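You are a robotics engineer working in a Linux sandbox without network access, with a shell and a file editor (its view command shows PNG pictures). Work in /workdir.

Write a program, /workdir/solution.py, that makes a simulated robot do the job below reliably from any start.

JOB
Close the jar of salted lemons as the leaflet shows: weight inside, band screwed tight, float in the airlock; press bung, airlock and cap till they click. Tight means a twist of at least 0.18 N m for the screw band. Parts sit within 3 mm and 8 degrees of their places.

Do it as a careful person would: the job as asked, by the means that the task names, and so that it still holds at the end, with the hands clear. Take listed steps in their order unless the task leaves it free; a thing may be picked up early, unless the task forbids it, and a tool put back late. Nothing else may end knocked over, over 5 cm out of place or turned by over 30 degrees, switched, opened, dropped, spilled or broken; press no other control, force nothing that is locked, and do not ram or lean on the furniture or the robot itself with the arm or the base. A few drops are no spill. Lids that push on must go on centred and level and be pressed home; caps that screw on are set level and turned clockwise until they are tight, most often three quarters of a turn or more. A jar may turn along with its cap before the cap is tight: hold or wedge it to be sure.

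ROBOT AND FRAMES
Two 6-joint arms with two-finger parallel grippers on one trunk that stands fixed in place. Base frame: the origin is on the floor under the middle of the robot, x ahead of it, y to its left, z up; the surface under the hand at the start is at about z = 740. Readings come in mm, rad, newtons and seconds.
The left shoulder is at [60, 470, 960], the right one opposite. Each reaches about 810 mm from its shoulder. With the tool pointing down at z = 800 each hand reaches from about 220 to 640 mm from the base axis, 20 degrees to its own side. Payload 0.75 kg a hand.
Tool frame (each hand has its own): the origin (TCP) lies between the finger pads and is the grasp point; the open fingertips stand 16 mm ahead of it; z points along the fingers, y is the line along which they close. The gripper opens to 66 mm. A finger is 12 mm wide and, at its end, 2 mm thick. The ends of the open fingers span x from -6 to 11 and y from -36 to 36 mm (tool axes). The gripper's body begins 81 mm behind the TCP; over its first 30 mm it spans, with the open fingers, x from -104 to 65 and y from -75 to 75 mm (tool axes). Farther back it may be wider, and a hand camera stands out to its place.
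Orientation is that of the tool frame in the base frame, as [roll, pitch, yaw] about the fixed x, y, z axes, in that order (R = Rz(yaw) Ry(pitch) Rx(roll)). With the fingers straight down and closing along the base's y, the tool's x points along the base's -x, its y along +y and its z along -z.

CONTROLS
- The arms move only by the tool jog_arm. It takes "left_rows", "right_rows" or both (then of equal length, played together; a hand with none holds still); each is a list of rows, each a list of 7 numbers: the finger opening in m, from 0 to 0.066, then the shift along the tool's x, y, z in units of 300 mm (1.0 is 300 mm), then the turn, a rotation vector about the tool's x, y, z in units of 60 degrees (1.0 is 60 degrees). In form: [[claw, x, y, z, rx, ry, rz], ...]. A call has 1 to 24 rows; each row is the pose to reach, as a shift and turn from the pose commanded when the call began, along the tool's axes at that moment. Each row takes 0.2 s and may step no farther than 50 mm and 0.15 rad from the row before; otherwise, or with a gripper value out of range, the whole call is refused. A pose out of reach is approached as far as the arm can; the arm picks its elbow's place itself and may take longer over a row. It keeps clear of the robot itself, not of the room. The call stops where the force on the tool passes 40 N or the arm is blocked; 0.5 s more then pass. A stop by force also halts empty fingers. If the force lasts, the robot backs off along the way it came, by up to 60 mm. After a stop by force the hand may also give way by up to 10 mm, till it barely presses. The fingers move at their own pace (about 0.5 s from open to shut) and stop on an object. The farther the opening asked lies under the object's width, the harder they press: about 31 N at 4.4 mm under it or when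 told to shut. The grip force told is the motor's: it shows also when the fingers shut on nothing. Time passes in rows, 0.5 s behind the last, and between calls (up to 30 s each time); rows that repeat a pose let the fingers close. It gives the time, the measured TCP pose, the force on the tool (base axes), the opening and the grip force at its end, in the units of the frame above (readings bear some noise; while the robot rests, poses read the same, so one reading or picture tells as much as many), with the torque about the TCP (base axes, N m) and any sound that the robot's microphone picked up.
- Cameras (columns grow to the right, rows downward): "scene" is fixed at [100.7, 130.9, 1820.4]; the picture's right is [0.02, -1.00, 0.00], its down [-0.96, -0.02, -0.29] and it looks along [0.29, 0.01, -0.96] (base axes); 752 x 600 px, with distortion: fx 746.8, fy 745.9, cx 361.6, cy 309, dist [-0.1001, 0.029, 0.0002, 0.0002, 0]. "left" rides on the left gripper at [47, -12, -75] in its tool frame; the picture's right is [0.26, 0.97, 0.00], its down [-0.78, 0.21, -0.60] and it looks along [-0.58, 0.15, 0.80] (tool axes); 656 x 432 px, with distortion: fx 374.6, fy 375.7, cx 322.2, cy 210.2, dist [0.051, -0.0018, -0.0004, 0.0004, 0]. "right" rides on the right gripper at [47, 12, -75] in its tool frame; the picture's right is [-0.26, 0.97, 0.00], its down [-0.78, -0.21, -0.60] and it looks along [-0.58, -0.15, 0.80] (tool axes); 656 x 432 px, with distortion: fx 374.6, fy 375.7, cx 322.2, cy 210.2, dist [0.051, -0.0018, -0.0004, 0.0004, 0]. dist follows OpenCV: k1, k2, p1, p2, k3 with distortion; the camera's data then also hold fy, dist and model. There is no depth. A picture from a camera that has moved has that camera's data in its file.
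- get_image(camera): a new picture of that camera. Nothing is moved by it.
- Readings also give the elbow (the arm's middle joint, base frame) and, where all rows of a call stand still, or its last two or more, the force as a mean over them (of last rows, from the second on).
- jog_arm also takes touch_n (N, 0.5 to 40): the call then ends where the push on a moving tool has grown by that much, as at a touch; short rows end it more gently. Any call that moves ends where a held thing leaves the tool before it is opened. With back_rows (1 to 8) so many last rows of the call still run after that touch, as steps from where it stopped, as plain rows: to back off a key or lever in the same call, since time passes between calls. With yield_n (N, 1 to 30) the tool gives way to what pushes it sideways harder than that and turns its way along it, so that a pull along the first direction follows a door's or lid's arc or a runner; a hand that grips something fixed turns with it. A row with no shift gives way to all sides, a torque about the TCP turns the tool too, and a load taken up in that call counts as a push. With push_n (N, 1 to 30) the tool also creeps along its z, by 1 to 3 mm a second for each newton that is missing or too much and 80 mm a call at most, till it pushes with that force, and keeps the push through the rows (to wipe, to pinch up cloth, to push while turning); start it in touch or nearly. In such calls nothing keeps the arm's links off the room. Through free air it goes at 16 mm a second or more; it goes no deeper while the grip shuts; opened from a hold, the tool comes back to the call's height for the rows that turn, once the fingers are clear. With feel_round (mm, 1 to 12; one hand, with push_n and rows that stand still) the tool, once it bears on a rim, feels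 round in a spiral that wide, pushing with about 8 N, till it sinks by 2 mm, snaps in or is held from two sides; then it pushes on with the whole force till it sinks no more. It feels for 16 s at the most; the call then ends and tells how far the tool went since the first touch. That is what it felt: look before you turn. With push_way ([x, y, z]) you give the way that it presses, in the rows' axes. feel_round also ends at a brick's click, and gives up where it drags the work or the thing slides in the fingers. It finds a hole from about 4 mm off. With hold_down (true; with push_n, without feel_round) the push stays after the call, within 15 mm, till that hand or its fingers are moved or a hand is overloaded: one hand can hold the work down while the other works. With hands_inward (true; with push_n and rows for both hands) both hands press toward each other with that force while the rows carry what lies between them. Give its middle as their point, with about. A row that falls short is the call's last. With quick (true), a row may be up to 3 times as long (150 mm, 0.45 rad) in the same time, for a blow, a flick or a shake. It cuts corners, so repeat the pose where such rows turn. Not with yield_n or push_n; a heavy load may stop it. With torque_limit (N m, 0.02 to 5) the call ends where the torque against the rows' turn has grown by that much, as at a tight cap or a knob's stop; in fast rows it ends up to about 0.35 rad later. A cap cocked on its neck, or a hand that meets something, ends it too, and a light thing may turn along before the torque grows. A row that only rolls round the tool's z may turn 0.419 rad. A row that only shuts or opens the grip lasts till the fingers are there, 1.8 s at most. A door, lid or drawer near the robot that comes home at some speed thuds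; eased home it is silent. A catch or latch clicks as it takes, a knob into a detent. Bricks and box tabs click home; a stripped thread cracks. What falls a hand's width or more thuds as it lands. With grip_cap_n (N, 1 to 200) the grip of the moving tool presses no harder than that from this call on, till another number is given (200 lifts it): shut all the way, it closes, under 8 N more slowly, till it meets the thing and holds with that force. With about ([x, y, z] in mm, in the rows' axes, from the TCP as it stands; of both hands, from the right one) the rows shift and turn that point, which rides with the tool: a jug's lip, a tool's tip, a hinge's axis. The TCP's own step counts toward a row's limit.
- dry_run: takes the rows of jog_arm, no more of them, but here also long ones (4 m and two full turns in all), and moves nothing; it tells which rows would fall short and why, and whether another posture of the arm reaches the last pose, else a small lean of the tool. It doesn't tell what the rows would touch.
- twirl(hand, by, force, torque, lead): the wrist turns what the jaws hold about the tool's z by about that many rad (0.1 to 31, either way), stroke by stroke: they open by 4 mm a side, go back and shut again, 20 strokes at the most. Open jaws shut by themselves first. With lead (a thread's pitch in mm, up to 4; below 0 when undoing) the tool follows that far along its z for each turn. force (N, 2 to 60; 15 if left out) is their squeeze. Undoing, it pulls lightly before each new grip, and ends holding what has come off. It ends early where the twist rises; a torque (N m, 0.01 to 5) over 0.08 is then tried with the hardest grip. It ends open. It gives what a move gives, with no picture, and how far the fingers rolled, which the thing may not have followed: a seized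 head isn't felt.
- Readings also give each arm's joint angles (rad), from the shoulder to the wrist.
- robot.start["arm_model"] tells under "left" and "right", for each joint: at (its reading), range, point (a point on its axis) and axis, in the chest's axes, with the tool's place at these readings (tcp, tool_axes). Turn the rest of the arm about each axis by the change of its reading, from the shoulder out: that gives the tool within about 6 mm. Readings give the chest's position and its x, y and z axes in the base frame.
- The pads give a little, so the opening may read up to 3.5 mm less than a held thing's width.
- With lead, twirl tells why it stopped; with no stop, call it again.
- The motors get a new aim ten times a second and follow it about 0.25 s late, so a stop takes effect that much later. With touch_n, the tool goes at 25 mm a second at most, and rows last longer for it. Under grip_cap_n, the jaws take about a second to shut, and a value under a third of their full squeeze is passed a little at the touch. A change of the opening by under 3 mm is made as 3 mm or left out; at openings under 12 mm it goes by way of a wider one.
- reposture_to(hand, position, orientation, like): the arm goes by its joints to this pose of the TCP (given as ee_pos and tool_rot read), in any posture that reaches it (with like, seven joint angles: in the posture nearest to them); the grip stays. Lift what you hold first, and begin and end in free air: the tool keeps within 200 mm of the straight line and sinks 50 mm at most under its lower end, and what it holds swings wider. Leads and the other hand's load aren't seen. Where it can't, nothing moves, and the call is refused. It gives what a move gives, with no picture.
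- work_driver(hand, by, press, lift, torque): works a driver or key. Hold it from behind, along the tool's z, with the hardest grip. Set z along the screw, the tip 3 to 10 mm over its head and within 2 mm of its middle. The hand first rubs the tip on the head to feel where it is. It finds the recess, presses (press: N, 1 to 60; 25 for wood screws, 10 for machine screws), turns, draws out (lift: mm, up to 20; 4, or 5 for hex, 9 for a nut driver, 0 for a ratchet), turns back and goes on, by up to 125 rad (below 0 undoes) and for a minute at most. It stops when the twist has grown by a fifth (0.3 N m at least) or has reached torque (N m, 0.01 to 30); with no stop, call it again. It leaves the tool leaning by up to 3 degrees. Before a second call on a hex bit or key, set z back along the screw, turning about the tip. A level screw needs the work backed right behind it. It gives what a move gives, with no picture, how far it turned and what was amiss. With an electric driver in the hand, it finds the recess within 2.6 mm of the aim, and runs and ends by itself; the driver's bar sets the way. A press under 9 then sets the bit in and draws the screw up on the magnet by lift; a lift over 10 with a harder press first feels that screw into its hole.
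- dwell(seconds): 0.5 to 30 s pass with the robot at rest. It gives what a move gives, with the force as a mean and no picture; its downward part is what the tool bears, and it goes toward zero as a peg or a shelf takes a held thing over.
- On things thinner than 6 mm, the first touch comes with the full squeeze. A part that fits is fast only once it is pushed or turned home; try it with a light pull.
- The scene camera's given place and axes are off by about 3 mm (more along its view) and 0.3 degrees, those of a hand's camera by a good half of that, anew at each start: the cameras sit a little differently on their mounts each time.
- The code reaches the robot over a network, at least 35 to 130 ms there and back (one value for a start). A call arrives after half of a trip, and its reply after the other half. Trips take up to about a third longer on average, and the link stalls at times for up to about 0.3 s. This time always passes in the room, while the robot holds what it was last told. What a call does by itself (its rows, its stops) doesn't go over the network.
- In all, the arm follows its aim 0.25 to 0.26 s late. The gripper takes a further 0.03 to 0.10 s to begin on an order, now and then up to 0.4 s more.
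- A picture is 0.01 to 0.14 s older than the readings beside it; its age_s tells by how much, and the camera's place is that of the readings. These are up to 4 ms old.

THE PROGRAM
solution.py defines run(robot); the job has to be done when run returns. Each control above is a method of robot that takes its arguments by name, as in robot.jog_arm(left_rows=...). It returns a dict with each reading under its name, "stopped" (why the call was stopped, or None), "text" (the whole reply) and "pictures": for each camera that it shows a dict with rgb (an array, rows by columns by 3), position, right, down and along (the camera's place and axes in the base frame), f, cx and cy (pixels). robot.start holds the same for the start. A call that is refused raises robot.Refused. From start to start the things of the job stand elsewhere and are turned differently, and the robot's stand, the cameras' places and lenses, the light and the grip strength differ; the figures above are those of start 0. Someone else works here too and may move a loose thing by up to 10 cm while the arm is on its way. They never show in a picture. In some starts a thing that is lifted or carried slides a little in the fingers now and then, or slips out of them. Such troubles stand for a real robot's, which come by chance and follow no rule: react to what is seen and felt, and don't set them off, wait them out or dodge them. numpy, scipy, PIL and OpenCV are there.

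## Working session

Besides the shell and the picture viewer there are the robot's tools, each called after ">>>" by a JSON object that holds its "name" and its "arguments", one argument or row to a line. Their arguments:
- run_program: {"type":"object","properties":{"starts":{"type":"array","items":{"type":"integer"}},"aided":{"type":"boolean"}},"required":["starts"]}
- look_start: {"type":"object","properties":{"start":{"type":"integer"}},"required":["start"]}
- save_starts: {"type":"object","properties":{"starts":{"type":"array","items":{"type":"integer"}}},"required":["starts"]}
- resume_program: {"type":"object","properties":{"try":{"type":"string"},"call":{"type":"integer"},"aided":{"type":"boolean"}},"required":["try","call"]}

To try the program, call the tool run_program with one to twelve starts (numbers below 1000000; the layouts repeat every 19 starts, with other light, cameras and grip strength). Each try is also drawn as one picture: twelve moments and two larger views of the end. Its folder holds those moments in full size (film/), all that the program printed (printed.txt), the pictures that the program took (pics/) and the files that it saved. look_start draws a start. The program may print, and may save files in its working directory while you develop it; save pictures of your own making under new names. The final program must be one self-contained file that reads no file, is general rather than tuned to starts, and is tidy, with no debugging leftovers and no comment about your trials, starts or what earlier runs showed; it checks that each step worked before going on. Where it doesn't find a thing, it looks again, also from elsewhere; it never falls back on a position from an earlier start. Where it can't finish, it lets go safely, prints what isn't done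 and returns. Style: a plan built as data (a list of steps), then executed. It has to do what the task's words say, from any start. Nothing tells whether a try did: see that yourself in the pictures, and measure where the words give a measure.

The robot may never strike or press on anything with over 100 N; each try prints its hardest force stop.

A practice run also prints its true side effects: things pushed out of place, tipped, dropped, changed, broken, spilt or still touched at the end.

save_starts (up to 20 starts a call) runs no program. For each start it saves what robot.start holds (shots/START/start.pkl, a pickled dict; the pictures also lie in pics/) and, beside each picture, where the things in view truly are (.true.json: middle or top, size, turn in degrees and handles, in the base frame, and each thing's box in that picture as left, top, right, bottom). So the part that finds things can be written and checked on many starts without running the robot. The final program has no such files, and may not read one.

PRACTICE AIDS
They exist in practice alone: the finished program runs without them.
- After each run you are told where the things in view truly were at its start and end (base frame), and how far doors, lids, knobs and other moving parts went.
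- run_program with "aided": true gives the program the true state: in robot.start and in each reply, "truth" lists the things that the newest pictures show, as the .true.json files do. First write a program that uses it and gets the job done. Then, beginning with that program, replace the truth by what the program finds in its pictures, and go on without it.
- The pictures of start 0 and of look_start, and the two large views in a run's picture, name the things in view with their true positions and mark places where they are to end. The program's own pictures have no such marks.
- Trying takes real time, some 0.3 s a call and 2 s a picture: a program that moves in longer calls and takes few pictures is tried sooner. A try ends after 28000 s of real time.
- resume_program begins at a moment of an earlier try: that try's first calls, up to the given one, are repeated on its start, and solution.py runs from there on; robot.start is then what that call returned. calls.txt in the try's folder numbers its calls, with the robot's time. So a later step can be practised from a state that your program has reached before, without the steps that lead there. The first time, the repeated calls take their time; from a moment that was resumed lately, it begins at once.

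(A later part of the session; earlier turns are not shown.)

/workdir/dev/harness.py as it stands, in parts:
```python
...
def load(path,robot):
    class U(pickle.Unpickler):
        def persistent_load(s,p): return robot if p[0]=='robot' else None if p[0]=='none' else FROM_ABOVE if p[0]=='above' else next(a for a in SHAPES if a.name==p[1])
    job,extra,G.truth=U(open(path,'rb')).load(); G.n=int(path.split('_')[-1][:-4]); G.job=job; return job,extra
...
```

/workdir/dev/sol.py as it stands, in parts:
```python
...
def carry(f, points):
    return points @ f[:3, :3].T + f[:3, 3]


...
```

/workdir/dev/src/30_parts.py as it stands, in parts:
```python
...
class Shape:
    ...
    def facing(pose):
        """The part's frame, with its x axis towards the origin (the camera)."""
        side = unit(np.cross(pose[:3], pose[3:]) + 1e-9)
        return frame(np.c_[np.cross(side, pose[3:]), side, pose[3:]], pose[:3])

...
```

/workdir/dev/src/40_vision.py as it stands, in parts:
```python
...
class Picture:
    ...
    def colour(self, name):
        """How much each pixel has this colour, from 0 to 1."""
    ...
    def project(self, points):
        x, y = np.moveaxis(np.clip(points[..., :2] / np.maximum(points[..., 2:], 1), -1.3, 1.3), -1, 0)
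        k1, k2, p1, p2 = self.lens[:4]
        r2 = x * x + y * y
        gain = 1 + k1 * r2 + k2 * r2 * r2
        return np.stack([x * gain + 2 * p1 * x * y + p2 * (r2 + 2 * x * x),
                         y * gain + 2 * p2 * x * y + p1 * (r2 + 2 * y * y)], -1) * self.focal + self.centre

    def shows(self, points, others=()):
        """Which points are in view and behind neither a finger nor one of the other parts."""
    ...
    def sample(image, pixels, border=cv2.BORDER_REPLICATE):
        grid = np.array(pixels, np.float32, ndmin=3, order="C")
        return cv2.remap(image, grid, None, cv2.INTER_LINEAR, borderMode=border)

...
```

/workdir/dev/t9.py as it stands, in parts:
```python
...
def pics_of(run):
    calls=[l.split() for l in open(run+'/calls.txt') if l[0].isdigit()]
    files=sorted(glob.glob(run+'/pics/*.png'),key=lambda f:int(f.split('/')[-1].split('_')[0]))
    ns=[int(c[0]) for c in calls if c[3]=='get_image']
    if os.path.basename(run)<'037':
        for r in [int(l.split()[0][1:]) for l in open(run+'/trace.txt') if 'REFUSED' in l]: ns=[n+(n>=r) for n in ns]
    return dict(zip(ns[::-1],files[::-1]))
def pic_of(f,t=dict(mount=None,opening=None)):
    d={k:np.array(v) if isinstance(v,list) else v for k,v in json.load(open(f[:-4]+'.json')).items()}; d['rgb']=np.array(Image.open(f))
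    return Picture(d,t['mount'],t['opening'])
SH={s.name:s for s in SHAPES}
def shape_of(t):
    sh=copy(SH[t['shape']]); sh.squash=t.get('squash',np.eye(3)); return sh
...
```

```bash
cd /workdir && sed -n '/STEP place bung/,/^#491/p' runs/041_start57/trace.txt | grep -v "move z\|travel" | cut -c1-140 | head -60; grep -E "TRUE-MOVE (oran|green)" runs/041_start57/trace.txt | head
```

```text
#447 STEP place bung
#447 SEEK bung
#471   see band q0.69 sh0.89 d [ 2.   0.2 -1. ] tilt [-0.2  0.2 -0. ] rng 234
#471   see jar q0.65 sh0.47 d [ 0.3 -0.3 -0.7] tilt [-0.   0.2  0. ] rng 292
#471   see bung q0.33 sh1.00 d [ 6.4 -2.1 -0.7] tilt [ 3.  -1.1  0.1] rng 215
#473   see band q0.57 sh0.52 d [-0.4  1.1 -1.5] tilt [ 0.3 -0.1 -0. ] rng 241
#473   see bung q0.32 sh1.00 d [ 5.3  7.2 -2. ] tilt [1.5 1.8 0. ] rng 220
#475   see band q0.63 sh0.89 d [ 1.  -0.4 -0.8] tilt [-0.3 -0.2  0. ] rng 232
#475   see jar q0.57 sh0.47 d [-0.1  0.4 -0.3] tilt [ 0.  0. -0.] rng 291
#475   see bung q0.36 sh1.00 d [ 7.5 -0.1 -2.1] tilt [2.5 0.2 0. ] rng 212
#475 !! place the bung: the bung sits askew
#475 STEP place bung
#475  take bung left c0.0 w23 lean 8 head 310 open 39 q[ 0.9  0.3  1.6 -0.   1.   0.1]
#479   see band q0.63 sh0.72 d [0.  0.2 0.5] tilt [ 0.2  0.2 -0. ] rng 141
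#479   see bung q0.27 sh1.00 d [4.  5.4 4.4] tilt [-0.   2.3  0.1] rng 124
#481   see band q0.62 sh0.82 d [ 0.1 -0.2 -0.3] tilt [-0.2  0.2  0. ] rng 136
#481   see bung q0.28 sh1.00 d [0.1 1.3 3.2] tilt [ 0.2  0.5 -0. ] rng 120
#484     lower short -0.5
#485   grip width 0.0
#485 !! place the bung: the fingers didn't get the bung
#487 STEP place bung
#487  take bung left c0.0 w23 lean 24 head 310 open 39 q[0.9 0.2 1.9 0.  0.6 0. ]
#491   see band q0.68 sh0.67 d [-0.4  0.1 -0.1] tilt [ 0.2 -0.4 -0.1] rng 134
#492 STEP place bung
#492 SEEK bung
#516   see band q0.70 sh0.89 d [ 0.8 -0.5 -0.7] tilt [-0.4  0.1 -0. ] rng 233
#516   see jar q0.62 sh0.47 d [ 0.2 -0.3 -0.8] tilt [0.1 0.2 0. ] rng 291
#516   see bung q0.30 sh0.97 d [ 5.2 -1.8  0. ] tilt [ 5.3 -2.5  0.3] rng 215
#518   see band q0.58 sh0.52 d [ 0.1  1.3 -1.1] tilt [ 0.1 -0.1 -0. ] rng 241
#518   see bung q0.30 sh1.00 d [ 5.2  7.1 -2.3] tilt [1.2 1.6 0. ] rng 221
#520   see band q0.65 sh0.89 d [ 0.8 -0.3 -1.2] tilt [-0.3 -0.1 -0. ] rng 232
#520   see jar q0.61 sh0.47 d [ 0.   0.3 -0.4] tilt [ 0.2 -0.   0. ] rng 291
#520   see bung q0.36 sh1.00 d [ 7.5 -0.2 -2.3] tilt [2.5 0.5 0.1] rng 211
#520 !! place the bung: the bung sits askew
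#521 STEP place bung
#521  take bung left c0.0 w23 lean -8 head 310 open 39 q[ 0.9  0.5  1.3 -0.   1.4  0.1]
#525   see band q0.65 sh0.86 d [-0.  0.  0.] tilt [-0.5  0.3 -0. ] rng 144
#525   see bung q0.34 sh1.00 d [0.7 5.5 4. ] tilt [0.4 1.1 0.1] rng 128
#527   see band q0.67 sh0.85 d [ 0.  -0.3 -0.4] tilt [-0.5  0.1 -0.1] rng 137
#527   see bung q0.33 sh1.00 d [-0.5  1.   2.7] tilt [0.1 0.7 0. ] rng 121
#530     lower short 0.2
#531   grip width 0.0
#531 !! place the bung: the fingers didn't get the bung
#533 STEP place bung
#533  take bung right c0.0 w23 lean 40 head 60 open 39 q[ 1.1  0.7  1.2 -0.1  0.6  0.2]
#538   see band q0.57 sh0.25 d [ 0.5 -0.5 -0.2] tilt [ 0.  -0.1 -0. ] rng 121
#538   see bung q0.31 sh0.66 d [ 8.8 -2.  -0.4] tilt [-0.1 -1.6  0.1] rng 108
#540   see band q0.55 sh0.58 d [-0.2  0.   0.6] tilt [-0.1 -0.2  0.1] rng 124
#540   see bung q0.29 sh0.88 d [ 2.3 -0.4  2.4] tilt [ 3.2 -0.6 -2.5] rng 109
#543     lower short -1.8
#544   grip width 0.0
#544 !! place the bung: the fingers didn't get the bung
#546 STEP place bung
#546  take bung left c1.0 w23 lean 8 head 310 open 39 q[ 0.9  0.3  1.6 -0.   1.   0.1]
#551   see band q0.64 sh0.68 d [-0.1 -0.3  0.4] tilt [ 0.5  0.1 -0.1] rng 136
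#551   see lid q0.79 sh0.21 d [-0.4 -0.1 -0.1] tilt [-0.1 -0.1  0. ] rng 129
#551   see bung q0.28 sh1.00 d [6.3 8.3 0.2] tilt [-0.5  1.4  0.1] rng 120
#553   see band q0.63 sh0.82 d [0.2 0.1 0.1] tilt [-0.1  0.1  0. ] rng 133
#553   see bung q0.29 sh1.00 d [0.8 1.  0.5] tilt [-0.2  0.9  0. ] rng 118
#556     lower short -0.1
#172 TRUE-MOVE orange float [495.0, -120.0, 756.0] -> [493.0, -136.0, 749.0]
#172 TRUE-MOVE green airlock cap [408.0, -82.0, 746.0] -> [344.0, -34.0, 746.0]
```

```bash
cd /workdir/dev && cat > t18.py <<'E'
"""tint statistics of recorded sightings"""
from t9 import *
from collections import defaultdict
D=defaultdict(list)
for run in sorted(sum([glob.glob('/workdir/runs/%s*'%a) for a in sys.argv[1:]],[])):
    P=pics_of(run); T=pickle.load(open(run+'/tracks.pkl','rb')); last=None
    for t in T:
        if not t['r'] or t['n'] not in P: continue
        if last!=t['n']: pic=pic_of(P[t['n']],t); last=t['n']
        sh=shape_of(t); oth=[(SH[a],b) for a,b in t['others']]; pose=t['r'][0]
        paint=carry(sh.facing(pose),sh.paint); paint=paint[pic.shows(paint,oth)]
        tint=pic.sample(pic.colour(sh.colour),pic.project(paint)).mean() if len(paint)>7 else .45
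        D[sh.name].append((tint,t['r'][2],run[-11:]+'#%d'%t['n']))
for k,v in D.items():
    v.sort(); a=np.array([x[:2] for x in v]); print(k,len(v),'tint',np.percentile(a[:,0],[0,2,10,50]),'q',np.percentile(a[:,1],[0,2,10,50]),[x[2] for x in v[:2]])
E
python t18.py 038 032_start4[4-7]
```

```text
weight 87 tint [0.28 0.41 0.54 0.75] q [0.25 0.27 0.4  0.5 ] ['038_start65#34', '032_start46#61']
jar 109 tint [0.15 0.24 0.45 0.66] q [0.25 0.27 0.32 0.5 ] ['038_start65#80', '038_start65#82']
lid 270 tint [0.09 0.23 0.45 0.82] q [0.25 0.28 0.4  0.68] ['038_start57#127', '032_start46#209']
band 372 tint [0.29 0.63 0.77 0.95] q [0.35 0.47 0.53 0.6 ] ['038_start75#294', '032_start46#192']
bung 139 tint [0.4  0.45 0.72 1.  ] q [0.38 0.42 0.52 0.72] ['038_start65#427', '038_start75#299']
airlock cup 154 tint [0.45 0.46 0.67 0.89] q [0.28 0.31 0.34 0.42] ['038_start77#404', '038_start77#397']
float 66 tint [0.01 0.44 0.55 0.87] q [0.35 0.42 0.53 0.64] ['032_start45#495', '038_start59#416']
cap 64 tint [0.18 0.19 0.27 0.99] q [0.32 0.33 0.37 0.6 ] ['032_start44#412', '032_start44#410']
```

```bash
cd /workdir && wc -l dev/src/*.py && cat dev/src/00_head.py dev/src/10_geom.py dev/src/20_arm.py dev/src/30_parts.py
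```

```text
   27 dev/src/00_head.py
   78 dev/src/10_geom.py
   73 dev/src/20_arm.py
  132 dev/src/30_parts.py
  250 dev/src/40_vision.py
  140 dev/src/50_world.py
   53 dev/src/55_stock.py
   81 dev/src/60_room.py
  176 dev/src/70_motion.py
   69 dev/src/75_grasp.py
  221 dev/src/80_work.py
  141 dev/src/83_hands.py
  368 dev/src/85_job.py
 1809 total
"""Closes the jar of salted lemons: weight, lid, screw band, bung, airlock cup, float and cap.

The parts are found by colour and measured by fitting their outlines in the pictures. The same
measurements calibrate the arms. Lengths are in mm, angles in rad and forces in N.
"""
from collections import Counter, namedtuple
from copy import copy
from itertools import product

import cv2
import numpy as np
from scipy import ndimage
from scipy.spatial.transform import Rotation

TABLE = 740.0
UP = np.array([0.0, 0.0, 1.0])
SIDE = {"left": 1.0, "right": -1.0}


class Setback(Exception):
    """A step went wrong in a way that another attempt may put right."""


class Lost(Setback):
    """A part is nowhere on the table."""


# ---------------------------------------------------------------- geometry

def turn(vector):
    return cv2.Rodrigues(np.asarray(vector, float))[0]


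def turn_vector(matrix):
    return Rotation.from_matrix(matrix).as_rotvec()


def turn_y(angle):
    c, s = np.cos(angle), np.sin(angle)
    return np.array([[c, 0, s], [0, 1, 0], [-s, 0, c]])


def turn_z(angle):
    c, s = np.cos(angle), np.sin(angle)
    return np.array([[c, -s, 0], [s, c, 0], [0, 0, 1]])


def frame(axes=np.eye(3), origin=(0, 0, 0)):
    result = np.eye(4)
    result[:3, :3], result[:3, 3] = axes, origin
    return result


def inverse(f):
    return frame(f[:3, :3].T, -f[:3, :3].T @ f[:3, 3])


def swing(vector, pivot, shift=0.0):
    """The motion that turns by a rotation vector about a pivot and then shifts."""
    axes = turn(vector)
    return frame(axes, pivot - axes @ pivot + shift)


def raised(f, height):
    return frame(origin=height * UP) @ f


def carry(f, points):
    return points @ f[:3, :3].T + f[:3, 3]


def carry_pose(f, pose):
    """A round part's pose is six numbers: its middle and its axis."""
    return np.r_[carry(f, pose[:3]), f[:3, :3] @ pose[3:]]


def unit(vector):
    return vector / (np.linalg.norm(vector, axis=-1, keepdims=True) + 1e-12)


def wrap(angle):
    return (angle + np.pi) % (2 * np.pi) - np.pi


def ramp(value):
    return np.clip(value, 0, 1)


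def passes(eye, rays, solid):
    """Which rays from the eye miss a convex solid, given as rows (a, b, c, d) with a x + b y + c z <= d."""
    rate = rays @ solid[:, :3].T + 1e-9
    cut = (solid[:, 3] - solid[:, :3] @ eye) / rate
    return np.where(rate < 0, cut, 0).max(-1) >= np.where(rate > 0, cut, 1).min(-1)


def spread(position, tilt):
    """Covariance of a pose with these standard deviations."""
    return np.diag([position ** 2] * 3 + [tilt ** 2] * 3).astype(float)


def tool_axes(heading, lean):
    """Fingers down and leaning towards the heading; a positive lean has the camera underneath."""
    return turn_z(heading) @ turn_y(np.pi - lean)


# ---------------------------------------------------------------- the arms

UPPER_ARM, ELBOW_BEND, FOREARM, HAND = np.hypot(60, 300), np.arctan2(60, 300), 300.0, 199.7
JOINT_LOW = np.array([-3.054, -1.815, 0.035, -3.054, -1.833, -3.054])
JOINT_HIGH = np.array([3.054, 1.222, 3.107, 3.054, 2.199, 3.054])
STIFFNESS = np.array([70.0, 265.0, 227.0, 58.0, 75.0, 20.0])  # N m per rad
FINGERTIP = np.array([3.0, 0.0, 16.0])
OPEN = 66.0


def shoulder(hand):
    return np.array([60.0, 470.0 * SIDE[hand], 960.0])


def chain(hand, q):
    """The tool frame, the joints' axes and a point on each axis."""
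    sign = -SIDE[hand]
    base = turn_z(sign * q[0])
    root = shoulder(hand)
    elbow = root + base @ turn_y(q[1] + ELBOW_BEND)[:, 2] * UPPER_ARM
    fore = base @ turn_y(q[1] + q[2])
    wrist = elbow + fore[:, 2] * FOREARM
    rolled = fore @ turn_z(sign * q[3])
    tool = rolled @ turn_y(q[4]) @ turn_z(sign * q[5])
    axes = np.array([sign * UP, base[:, 1], base[:, 1], sign * fore[:, 2], rolled[:, 1], sign * tool[:, 2]])
    return frame(tool, wrist + tool[:, 2] * HAND), axes, np.array([root, root, elbow, wrist, wrist, wrist])


def jacobian(hand, q):
    tool, axes, points = chain(hand, q)
    return np.vstack([np.cross(axes, tool[:3, 3] - points).T, axes.T])


def postures(hand, tool):
    """The joint angles, for both ways of bending the wrist, that put the tool there."""
    sign = -SIDE[hand]
    wrist = tool[:3, 3] - HAND * tool[:3, 2] - shoulder(hand)
    cosine = (wrist @ wrist - UPPER_ARM ** 2 - FOREARM ** 2) / (2 * UPPER_ARM * FOREARM)
    if abs(cosine) > 1:
        return []
    heading, bend = np.arctan2(wrist[1], wrist[0]), np.arccos(cosine)
    rise = (np.arctan2(np.hypot(wrist[0], wrist[1]), wrist[2])
            - np.arctan2(FOREARM * np.sin(bend), UPPER_ARM + FOREARM * cosine))
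    m = (turn_z(heading) @ turn_y(rise + bend)).T @ tool[:3, :3]
    arm = [sign * heading, rise - ELBOW_BEND, bend + ELBOW_BEND]
    a, b, c = np.arctan2(m[1, 2], m[0, 2]), np.arccos(np.clip(m[2, 2], -1, 1)), np.arctan2(m[2, 1], -m[2, 0])
    return [np.array(arm + [sign * a, b, sign * c]),
            np.array(arm + [wrap(sign * a + np.pi), -b, wrap(sign * c + np.pi)])]


def read_joints(reply, hand):
    """The joint angles, refined by the finer reading of the tool's pose."""
    q = np.delete(reply[hand + "_joint angles"], 2)
    tool = chain(hand, q)[0]
    axes = Rotation.from_euler("xyz", reply[hand + "_tool_rot"]).as_matrix()
    weight = 1 / np.array([0.2] * 3 + [0.0012] * 3)
    miss = np.r_[reply[hand + "_ee_pos"] - tool[:3, 3], turn_vector(axes @ tool[:3, :3].T)] * weight
    j = jacobian(hand, q) * weight[:, None]
    return q + np.linalg.solve(j.T @ j + np.eye(6) / 0.0006 ** 2, j.T @ miss)


def joint_lag(hand, q):
    """How far the commands lead the joints: the mean, from gravity, and the half-width, from friction."""
    tool, axes, points = chain(hand, q)
    masses = [(1, 0.8, (points[1] + points[2]) / 2), (2, 1.0, 0.55 * points[2] + 0.45 * points[3]),
              (5, 1.0, carry(tool, np.array([-15.0, 0.0, -120.0])))]
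    load = np.array([9.81e-3 * sum(kg * axes[j] @ np.cross(UP, at - points[j]) for last, kg, at in masses if last >= j)
                     for j in range(6)])
    mean = -load * [0, 2.4, 1.8, 11, 6.3, 0]
    half = np.array([2.5, 4.2 + 1.15 * abs(load[1]), 7.8, 2.5, 3.2, 2.5])
    return mean / 1000, half / 1000


# ---------------------------------------------------------------- the parts

class Shape:
    """A round part, given in (radius, height) from its foot.

    The profile is its cross-section. Rings, walls and dark lines show as edges in a picture, and
    the painted stretch of the surface has its colour. The bulk is the room it takes up, as
    cylinders (radius, from, to). It can rest on the table at these tilts (degrees), the usual one first.
    """

    def __init__(self, name, colour, profile, rings, walls, painted, rests=(0, 90, 180),
                 lines=(), bulk=None, clear=False):
        self.name, self.colour, self.rests, self.clear = name, colour, np.radians(rests), clear
        self.radius, self.height = np.max([*profile, *rings], axis=0)
        self.bulk = bulk or [(self.radius, 0, self.height)]
        middle = np.array([0, self.height / 2])
        self.profile = np.array(profile) - middle
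        self.rings = np.array([*lines, *rings]) - middle
        self.lines, self.squash = len(lines), np.eye(3)
        self.walls = np.reshape(walls, (-1, 2, 2)) - middle
        self.size = np.hypot(self.radius, self.height / 2)
        section = np.zeros((int(self.height * 4) + 9, int(self.radius * 4) + 9), np.uint8)
        corners = [(r + 1 if r else -1, z + 1) for r, z in profile]
        cv2.fillPoly(section, [np.round(np.multiply(corners, 64)).astype(np.int32)], 1, shift=4)
        self.core = cv2.erode(section, np.ones((3, 3), np.uint8)).astype(bool)
        r, z = np.linspace(*(np.array(painted) - middle), 8).T
        angle = np.arange(96) * 2.4
        self.paint = np.c_[np.tile(r, 12) * np.cos(angle), np.tile(r, 12) * np.sin(angle), np.tile(z, 12)]

    @staticmethod
    def facing(pose):
        """The part's frame, with its x axis towards the origin (the camera)."""
        side = unit(np.cross(pose[:3], pose[3:]) + 1e-9)
        return frame(np.c_[np.cross(side, pose[3:]), side, pose[3:]], pose[:3])

    def hides(self, pose, points):
        """Which points, in the camera's frame, lie behind the part."""
        rays, length = unit(points), np.linalg.norm(points, axis=1)
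        nearest = rays @ pose[:3]
        hidden = (pose[:3] @ pose[:3] - nearest ** 2 < self.size ** 2) & (length > nearest - self.size)
        far = np.minimum(length - 0.8, nearest + self.size)[hidden, None]
        depth = far + np.minimum(nearest[hidden, None] - self.size - far, 0) * np.linspace(0, 1, 40) ** 1.5
        x, y, z = np.moveaxis(carry(inverse(self.facing(pose)), depth[..., None] * rays[hidden, None]), -1, 0)
        row = np.clip((z + self.height / 2 + 1) * 4 + 0.5, 0, self.core.shape[0] - 1).astype(int)
        column = np.clip((np.hypot(x, y) + 1) * 4 + 0.5, 0, self.core.shape[1] - 1).astype(int)
        hidden[hidden] = self.core[row, column].any(axis=1)
        return hidden

    def edges(self, pose, spacing):
        """Points and tangents of the edges that face the camera, and the number of the edge of each."""
        own = self.facing(pose)
        eye = inverse(own)[:3, 3]
        rows = []
        for n, (r, z) in enumerate(self.rings):
            a = np.linspace(0, 2 * np.pi, int(np.clip(2 * np.pi * r / spacing, 12, 120)), endpoint=False)
            rows.append(np.c_[r * np.cos(a), r * np.sin(a), z + 0 * a, -np.sin(a), np.cos(a), 0 * a, n + 0 * a])
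        for n, ((r0, z0), (r1, z1)) in enumerate(self.walls, len(self.rings)):
            slope = (r1 - r0) / (z1 - z0)
            cosine = (r0 + slope * (eye[2] - z0)) / max(eye[0], 1e-6)
            if abs(cosine) < 1:
                count = int(np.clip((z1 - z0) * unit(eye)[0] / spacing, 1, 40))
                z = z0 + (z1 - z0) * (np.arange(count) + 0.5) / count
                r = r0 + slope * (z - z0)
                for sine in np.sqrt(1 - cosine ** 2) * np.array([1, -1]):
                    along = np.tile([slope * cosine, slope * sine, 1, n], (count, 1))
                    rows.append(np.c_[r * cosine, r * sine, z, along])
        rows = np.vstack(rows)
        points = carry(own, rows[:, :3])
        shown = ~self.hides(pose, points) | (self.clear & (rows[:, 6] >= len(self.rings)))
        return (pose[:3] + (points[shown] - pose[:3]) @ self.squash, rows[shown, 3:6] @ own[:3, :3].T @ self.squash,
                rows[shown, 6].astype(int))

    def squashed(self, direction, share):
        """The same part, squeezed to a share of its width in one direction."""
        other = copy(self)
        other.squash = np.eye(3) - (1 - share) * np.outer(direction, direction)
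        return other

    def depth(self, tilt):
        """How far the part reaches under its middle when it's tilted this much."""
        return (self.profile @ [np.sin(tilt), -np.cos(tilt)]).max()

    def resting(self, x, y, tilt=0.0, heading=0.0):
        return np.r_[x, y, TABLE + self.depth(tilt), (turn_z(heading) @ turn_y(tilt))[:, 2]]

    def point(self, pose, height):
        """The point on the axis at this height over the foot."""
        return pose[:3] + pose[3:] * (height - self.height / 2)


JAR = Shape("jar", "yellow",
            [(0, 0), (46.8, 0), (46.8, 13.5), (45, 14.5), (44, 14.5), (44, 85), (21, 108), (0, 108)],
            rings=[(46.8, 0), (46.8, 13.5), (45, 14.5), (22.1, 111.6), (22.1, 133.8), (25.7, 133.8)],
            walls=[[(46.8, 0), (46.8, 13.5)]], painted=[(30, 40), (15, 105)], rests=[0],
            bulk=[(47, 0, 98), (36, 98, 109), (27, 109, 134)])
WEIGHT = Shape("weight", "brown",
               [(0, 0), (19, 0), (20, 1), (20, 7), (8.1, 9), (6.9, 19.6), (5.9, 20.6), (0, 20.6)],
               rings=[(20, 7), (6.9, 19.6), (5.9, 20.6), (8.1, 9)], walls=[[(20, 1), (20, 7)]],
               painted=[(18, 7), (2, 11)], rests=[0, 90, 136, 180])
LID = Shape("lid", "white",
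            [(7.2, 0), (21, 0), (21, 5.6), (25.75, 5.6), (25.75, 7.8), (12.5, 8), (12.5, 19.2), (7.2, 19.2)],
            rings=[(21, 0), (25.75, 5.6), (25.75, 7.8), (12.5, 19.1), (7.2, 18.2)], walls=[[(12.5, 8), (12.5, 19)]],
            painted=[(19, 8), (11, 18)], rests=[0, 139, 180])
BAND = Shape("band", "gold",
             [(26.5, 0), (29.25, 0), (29.25, 15.7), (27.8, 17.5), (19.5, 17.5), (19.5, 15), (26.5, 15)],
             rings=[(26.5, 0), (29.25, 0), (29.2, 15.7), (27.8, 17.5), (19.5, 17.5)], walls=[[(29.25, 0), (29.25, 15.7)]],
             painted=[(28, 6), (22, 17)])
BUNG = Shape("bung", "red",
             [(4.1, 0), (6.5, 0), (7.1, 3), (7.1, 8.6), (11.5, 8.6), (11.5, 19.5), (4.1, 19.5)],
             rings=[(4.1, 0), (6.5, 0), (11.5, 8.6), (11.46, 19.5), (4.1, 18.5)],
             walls=[[(11.46, 8.6), (11.46, 19.5)], [(7.1, 3), (7.1, 8.6)]], painted=[(10, 10), (8, 19)],
             rests=[0, 60, 90, 180])
CUP = Shape("airlock cup", "white",
            [(0, 0), (2.5, 0), (3.9, 3), (3.9, 15.3), (15, 15.3), (16, 17.3), (16, 61.8), (13.5, 61.8),
             (13.5, 17.5), (0, 17.5)],
            rings=[(2.5, 0), (15, 15.4), (15.8, 61.8), (13.5, 61.8)], lines=[(16.1, 39)],
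            walls=[[(16, 17.3), (16, 61.3)], [(13.5, 18), (13.5, 61)], [(3.9, 3), (3.9, 15.3)]],
            painted=[(11, 20), (11, 58)], rests=[90, 180], bulk=[(4, 0, 15), (16, 15, 62)], clear=True)
FLOAT = Shape("float", "orange", [(0, 0), (8.93, 0), (8.93, 30.9), (8, 32), (0, 32)],
              rings=[(7.5, 0), (8.93, 0), (8.93, 30.9)], walls=[[(8.93, 0), (8.93, 30.9)]],
              painted=[(7, 3), (6, 30)])
CAP = Shape("cap", "green", [(0, 0), (19.35, 0), (19.35, 12), (18.3, 13), (0, 13)],
            rings=[(17, 0), (19.35, 0), (19.3, 12.2)], walls=[[(19.35, 0), (19.35, 12)]],
            painted=[(18, 4), (4, 13)])
SHAPES = [JAR, BUNG, CAP, BAND, FLOAT, WEIGHT, LID, CUP]

# Hue and its spread in degrees, then the least and the most saturation.
COLOURS = {"red": (5, 9, 0.5, 2), "orange": (27, 8, 0.62, 2), "brown": (12, 15, 0.22, 0.68),
           "gold": (45, 11, 0.25, 2), "yellow": (52, 11, 0.35, 2), "green": (130, 28, 0.2, 2),
           "wood": (32, 9, 0.25, 0.7), "table": (210, 25, 0.11, 2)}
```

```bash
cd /workdir && cat dev/src/40_vision.py
```

```text
# ---------------------------------------------------------------- pictures

Sighting = namedtuple("Sighting", "pose covariance quality shown edges")  # in the camera's frame
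FAINT = 0.2  # sightings of a lower quality count for nothing


def camera_frame(data):
    u, _, v = np.linalg.svd(np.c_[data["right"], data["down"], data["along"]])
    return frame(u @ v, data["position"])


def finger_solids(opening):
    """Each finger as two convex solids in the tool frame."""
    half, solids = opening / 2, []
    for side in (1, -1):
        blade = [(0, 0, 1, 16.5), (0, 0, -1, 60), (1, 0, 0.19, 11.6), (-1, 0, 0.34, 8.0),
                 (0, side, 0.46, half + 9.9), (0, -side, -0.09, -half - 0.9)]
        root = [(0, 0, 1, -52), (0, 0, -1, 70), (1, 0, 0, 32), (-1, 0, 0, 30),
                (0, side, 0, half + 42), (0, -side, 0, -half - 4.5)]
        solids += [np.array(blade), np.array(root)]
    return solids


class Picture:
    """One picture with its lens. Points and poses are in the camera's frame."""

    def __init__(self, data, mount=None, opening=None):
        self.rgb, self.mount, self.opening = data["rgb"], mount, opening
        self.size = np.array(self.rgb.shape[1::-1])
        self.focal = np.array([data["f"], data.get("fy", data["f"])])
        self.centre = np.array([data["cx"], data["cy"]])
        self.lens = data.get("dist", np.zeros(5))
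        self.log = cv2.GaussianBlur(np.log(self.rgb.astype(np.float32) + 25), (0, 0), 0.7)
        gx, gy = cv2.Sobel(self.log, -1, 1, 0) / 4, cv2.Sobel(self.log, -1, 0, 1) / 4
        steep = np.sqrt((gx * gx + gy * gy).sum(2))
        # Edge directions as doubled angles, so that dark-to-light and light-to-dark count alike.
        self.grain = np.dstack([(gx * gx - gy * gy).sum(2), 2 * (gx * gy).sum(2)])
        self.grain /= (steep * (steep + 0.12) + 1e-6)[..., None]
        self.hsv = cv2.cvtColor(cv2.GaussianBlur(self.rgb.astype(np.float32), (0, 0), 0.8), cv2.COLOR_RGB2HSV)
        self.maps = {}
        # Every fourth pixel: 1 where the fingers leave the view free.
        grid = np.dstack(np.meshgrid(*(np.arange(0.0, n, 4) for n in self.size)))
        lens = np.array([[self.focal[0], 0, self.centre[0]], [0, self.focal[1], self.centre[1]], [0, 0, 1]])
        rays = cv2.undistortPoints(grid.reshape(-1, 1, 2), lens, np.array(self.lens, float))[:, 0]
        far = np.c_[rays, np.ones(len(rays))] * 1000
        self.uncovered = self.shows(far).reshape(grid.shape[:2]).astype(np.float32)

    def colour(self, name):
        """How much each pixel has this colour, from 0 to 1."""
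        if name not in self.maps:
            hue, saturation, value = cv2.split(self.hsv)
            if name == "white":
                match = ramp(1.2 - saturation / 0.3) * ramp(value / np.median(value) * 3 - 1.8)
            elif name == "warm":
                match = ramp(1 - (self.log[..., 2] - self.log[..., 0]) / 0.35)
            else:
                middle, width, least, most = COLOURS[name]
                match = (ramp(2 - 1.5 * np.abs((hue - middle + 180) % 360 - 180) / width) * ramp(value / 12 - 1)
                         * ramp((saturation - least) * 10 + 0.5) * ramp((most - saturation) * 10 + 0.5))
            if name == "table":
                match = np.maximum(match, ramp((self.rgb[..., 2] - 243.0) / 8))
            self.maps[name] = match.astype(np.float32)
        return self.maps[name]

    def project(self, points):
        x, y = np.moveaxis(np.clip(points[..., :2] / np.maximum(points[..., 2:], 1), -1.3, 1.3), -1, 0)
        k1, k2, p1, p2 = self.lens[:4]
        r2 = x * x + y * y
        gain = 1 + k1 * r2 + k2 * r2 * r2
        return np.stack([x * gain + 2 * p1 * x * y + p2 * (r2 + 2 * x * x),
                         y * gain + 2 * p2 * x * y + p1 * (r2 + 2 * y * y)], -1) * self.focal + self.centre

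    def shows(self, points, others=()):
        """Which points are in view and behind neither a finger nor one of the other parts."""
        pixels = self.project(points)
        shown = (points[:, 2] > 20) & (pixels > 3).all(1) & (pixels < self.size - 4).all(1)
        if self.opening is not None:
            for solid in finger_solids(self.opening):
                shown &= passes(self.mount[:3, 3], points @ self.mount[:3, :3].T, solid)
        for shape, pose in others:
            shown[shown] = ~shape.hides(pose, points[shown])
        return shown

    @staticmethod
    def sample(image, pixels, border=cv2.BORDER_REPLICATE):
        grid = np.array(pixels, np.float32, ndmin=3, order="C")
        return cv2.remap(image, grid, None, cv2.INTER_LINEAR, borderMode=border)

    def outline(self, shape, pose, others=()):
        """The visible edge points of a part, their pixels, normals and edge numbers, and their share of all."""
        points, tangents, edge = shape.edges(pose, 3.5 * np.linalg.norm(pose[:3]) / self.focal[0])
        shown = self.shows(points, others)
        points, pixels = points[shown], self.project(points[shown])
        along = unit(self.project(points + 0.2 * tangents[shown]) - pixels)
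        return points, pixels, along[:, ::-1] * [1, -1], edge[shown], shown.sum() / max(len(shown), 1)

    def agreement(self, pixels, normals, reach):
        """How well the picture's edges follow an outline, for each shift of up to reach pixels."""
        cells = np.round(pixels).astype(int)
        low, high = cells.min(0), cells.max(0) + 1
        stencil = np.zeros((*(high - low)[::-1], 2), np.float32)
        doubled = np.c_[normals[:, 0] ** 2 - normals[:, 1] ** 2, 2 * normals[:, 0] * normals[:, 1]]
        np.add.at(stencil, tuple((cells - low).T[::-1]), doubled)
        x, y = np.meshgrid(np.arange(low[0] - reach, high[0] + reach), np.arange(low[1] - reach, high[1] + reach))
        window = cv2.remap(self.grain, x.astype(np.float32), y.astype(np.float32), cv2.INTER_NEAREST)
        return cv2.matchTemplate(window, stencil, cv2.TM_CCORR) / len(pixels)

    def align(self, shape, guesses, reach, others=()):
        """Shifts each guess by up to reach mm across the view to its best fit; best first."""
        results = []
        for pose in guesses:
            _, pixels, normals, _, share = self.outline(shape, pose, others)
            if len(pixels) < 12:
                continue
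            scale = self.focal[0] / pose[2]
            span = int(np.clip(reach * scale, 2, 70))
            score = cv2.GaussianBlur(self.agreement(pixels, normals, span), (0, 0), 1.0) * share ** 0.25
            row, column = np.unravel_index(score.argmax(), score.shape)
            results.append((score.max(), pose + np.r_[column - span, row - span, 0, 0, 0, 0] / scale))
        return [pose for _, pose in sorted(results, key=lambda result: -result[0])]

    def edge_peaks(self, pixels, normals, dark, reach):
        """Offsets and strengths of the edges (or dark lines) that cross each normal."""
        offsets = np.arange(-reach - 2.5, reach + 2.6, 0.5)
        lines = pixels[:, None] + offsets[:, None] * normals[:, None]
        aside = normals[:, None, ::-1] * [1.5, -1.5]
        level = sum(self.sample(self.log, lines + k * aside) for k in (-1, 0, 1)) / 3
        edge = np.linalg.norm(level[:, 7:-3] - level[:, 3:-7], axis=2)
        trough = np.maximum((level[:, 10:] + level[:, :-10]) / 2 - level[:, 5:-5], 0).sum(2)
        strength = np.where(dark[:, None], trough, edge)
        before, here, after = strength[:, :-2], strength[:, 1:-1], strength[:, 2:]
        peak = (here >= before) & (here > after)
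        between = 0.25 * (before - after) / np.minimum(before - 2 * here + after, -1e-6)
        return offsets[6:-6] + peak * between, peak * here / (here + 0.12)

    def fit(self, shape, guess, covariance, others=(), expected=None):
        """Fits a part's outline to the edges near a guess; None if too little of it shows.

        Colour counts for less where the part is expected, since it may lie in the hand's shadow.
        """
        pose, prior = guess, np.linalg.inv(covariance)
        expected, least_tint = (guess, 0.0) if expected is None else (expected, 0.33)
        for reach, widths in ((5, (3, 2, 1.5)), (3, (1.5, 1, 1)), (2.5, (1, 0.7, 0.7))):
            points, pixels, normals, edge, share = self.outline(shape, pose, others)
            dark = edge < shape.lines
            if len(points) < 12:
                return None
            slope = np.stack([((self.project(points + 0.01 * e) - pixels) * normals).sum(1) * 100
                              for e in np.eye(3)], 1)
            j = np.c_[slope, np.cross(np.cross(points - pose[:3], slope), pose[3:])]
            offsets, strengths = self.edge_peaks(pixels, normals, dark, reach)
            step, each = np.zeros(6), np.arange(len(points))
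            for width in widths:
                pull = strengths ** 2 / (1 + ((offsets - (j @ step)[:, None]) / width) ** 2) ** 2
                best = pull.argmax(1)
                weight = 2 * pull[each, best]
                information = j.T @ (j * weight[:, None]) + prior
                step = np.linalg.solve(information, j.T @ (weight * offsets[each, best]) + prior @ (expected - pose))
            pose = np.r_[pose[:3] + step[:3], unit(pose[3:] + step[3:])]
        paint = carry(shape.facing(pose), shape.paint)
        paint = paint[self.shows(paint, others)]
        tint = self.sample(self.colour(shape.colour), self.project(paint)).mean() if len(paint) > 7 else 0.45
        grain = self.sample(self.grain, pixels + normals * (j @ step)[:, None])[0]
        match = grain[:, 0] * (normals[:, 0] ** 2 - normals[:, 1] ** 2) + grain[:, 1] * 2 * normals.prod(1)
        weights = 1 / (np.bincount(edge)[edge] + 6)
        match = np.average(np.where(dark, np.sqrt(pull.max(1)), match), weights=weights)
        pixel = np.linalg.norm(pose[:3]) / self.focal[0]
        blur = spread(0.25 * pixel, 0.4 * pixel / shape.size)
        blur[:3, :3] += np.outer(pose[:3], pose[:3]) * (0.3 * pixel / shape.size) ** 2
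        quality = match * ramp(max(tint, least_tint) / 0.6)
        return Sighting(pose, np.linalg.inv(information) + blur, quality, share, weights.sum())

    def track(self, shape, expected, covariance, others=()):
        """Measures a part close to where it is expected."""
        ray = unit(expected[:3])
        across = np.eye(3) - np.outer(ray, ray)
        reach = 3 * np.sqrt(np.linalg.eigvalsh(across @ covariance[:3, :3] @ across)[-1])
        depth = np.sqrt(ray @ covariance[:3, :3] @ ray)
        steps = (0, -1.2, 1.2) if depth * shape.size * self.focal[0] > 2 * expected[2] ** 2 else (0,)
        guesses = [expected + np.r_[ray, 0, 0, 0] * depth * k for k in steps]
        square = np.eye(3) - np.outer(expected[3:], expected[3:])
        variances, directions = np.linalg.eigh(square @ covariance[3:, 3:] @ square)
        for variance, direction in zip(variances, directions.T):
            count = min(int(np.sqrt(max(variance, 0)) / 0.06), 4)
            guesses = [np.r_[guess[:3], unit(guess[3:] + 0.1 * k * direction)]
                       for guess in guesses for k in range(-count, count + 1)]
        fits = [self.fit(shape, guess, covariance, others, expected)
                for guess in [expected] + self.align(shape, guesses, reach, others)[:1 + (len(guesses) > 3)]]
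        prior = np.linalg.inv(covariance)
        return max(filter(None, fits), default=None,
                   key=lambda fit: fit.quality - 0.01 * (fit.pose - expected) @ prior @ (fit.pose - expected))

    def recognise(self, shape, expectations, others=()):
        """The best sighting for some pairs of pose and covariance, favouring the earlier; None if it's faint."""
        best, least = None, FAINT + 0.05
        for pose, covariance in expectations:
            sighting = self.track(shape, pose, covariance, others)
            if sighting and sighting.quality > least:
                best, least = sighting, sighting.quality + 0.06
        return best

    def search(self, shape, camera, slack, tilts, others=()):
        """Sightings of a part anywhere on the table, best first; slack is the camera's doubt, in rad."""
        x, y = np.meshgrid(np.arange(150, 800, 2.5), np.arange(-600, 600, 2.5), indexing="ij")
        z = TABLE + shape.depth(tilts[0]) * (1.2 if tilts[0] == 0 else 1)
        to_camera = inverse(camera)
        points = carry(to_camera, np.dstack([x, y, z + 0 * x]))
        pixels = self.project(points)
        shown = self.sample(self.uncovered, pixels / 4, cv2.BORDER_CONSTANT) * (points[..., 2] > 20)
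        tint, table = (self.sample(self.colour(name), pixels) * shown for name in (shape.colour, "table"))
        width = shape.radius / 2.5
        blobs = cv2.GaussianBlur(tint, (0, 0), 0.7 * width) - cv2.GaussianBlur(tint, (0, 0), 1.8 * width)
        blobs *= ramp(0.1 + 3 * cv2.GaussianBlur(table, (0, 0), 1.5 * width))
        peaks = np.argwhere((blobs > 0.015) & (blobs == ndimage.maximum_filter(blobs, int(2 * width))))
        sightings = []
        for (i, k), tilt in product(sorted(peaks, key=lambda peak: -blobs[tuple(peak)])[:6], tilts):
            lying = np.sin(tilt) > 0.1
            poses = [carry_pose(to_camera, shape.resting(x[i, k], y[i, k], tilt, heading))
                     for heading in np.arange(24 if lying else 1) * np.pi / 12]
            if slack > 0.02 and not lying:
                poses = [poses[0] * np.repeat([1 + slack * n, 1], 3) for n in (-1, 0, 1)]
            for guess in self.align(shape, poses, 0.7 * shape.size + 4, others)[:2 if lying else 1]:
                covariance = spread(4, 0.12 if lying else slack + 0.01)
                covariance[:3, :3] += np.outer(guess[:3], guess[:3]) * slack ** 2
                sighting = self.fit(shape, guess, covariance, others)
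                if sighting:
                    credit = self.on_table(shape, sighting.pose) * ramp(0.3 + sighting.shown)
                    if shape.clear and lying:
                        credit *= self.stem_first(shape, sighting.pose, others)
                    evidence = np.sqrt(sighting.edges / 3) if len(tilts) > 1 else 1
                    sightings.append(sighting._replace(quality=FAINT + (sighting.quality * credit - FAINT) * evidence))
        return sorted(sightings, key=lambda sighting: -sighting.quality)

    def stem_first(self, shape, pose, others):
        """Near 1 if the stem shows at the foot of a lying part, near 0.2 if it shows at the other end."""
        tints = []
        for low in (3, shape.height + 4):
            points = np.array([shape.point(pose, low + height) for height in range(9)])
            points = points[self.shows(points - 5 * unit(points), others)]
            tints.append(self.sample(self.colour(shape.colour), self.project(points)).mean() if len(points) else 0.3)
        return ramp(0.75 + 0.6 * (tints[0] - tints[1]))

    def on_table(self, shape, pose):
        """Near 1 if the table shows round a part, near 0 for a drawing on the leaflet."""
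        a = np.linspace(0, 2 * np.pi, 32, endpoint=False)
        ring = pose[:3] + np.c_[np.cos(a), np.sin(a), 0 * a] * (shape.size + 3)
        ring = ring[self.shows(ring)]
        return ramp(0.2 + 2.5 * self.sample(self.colour("table"), self.project(ring)).mean()) if len(ring) else 0.0
```

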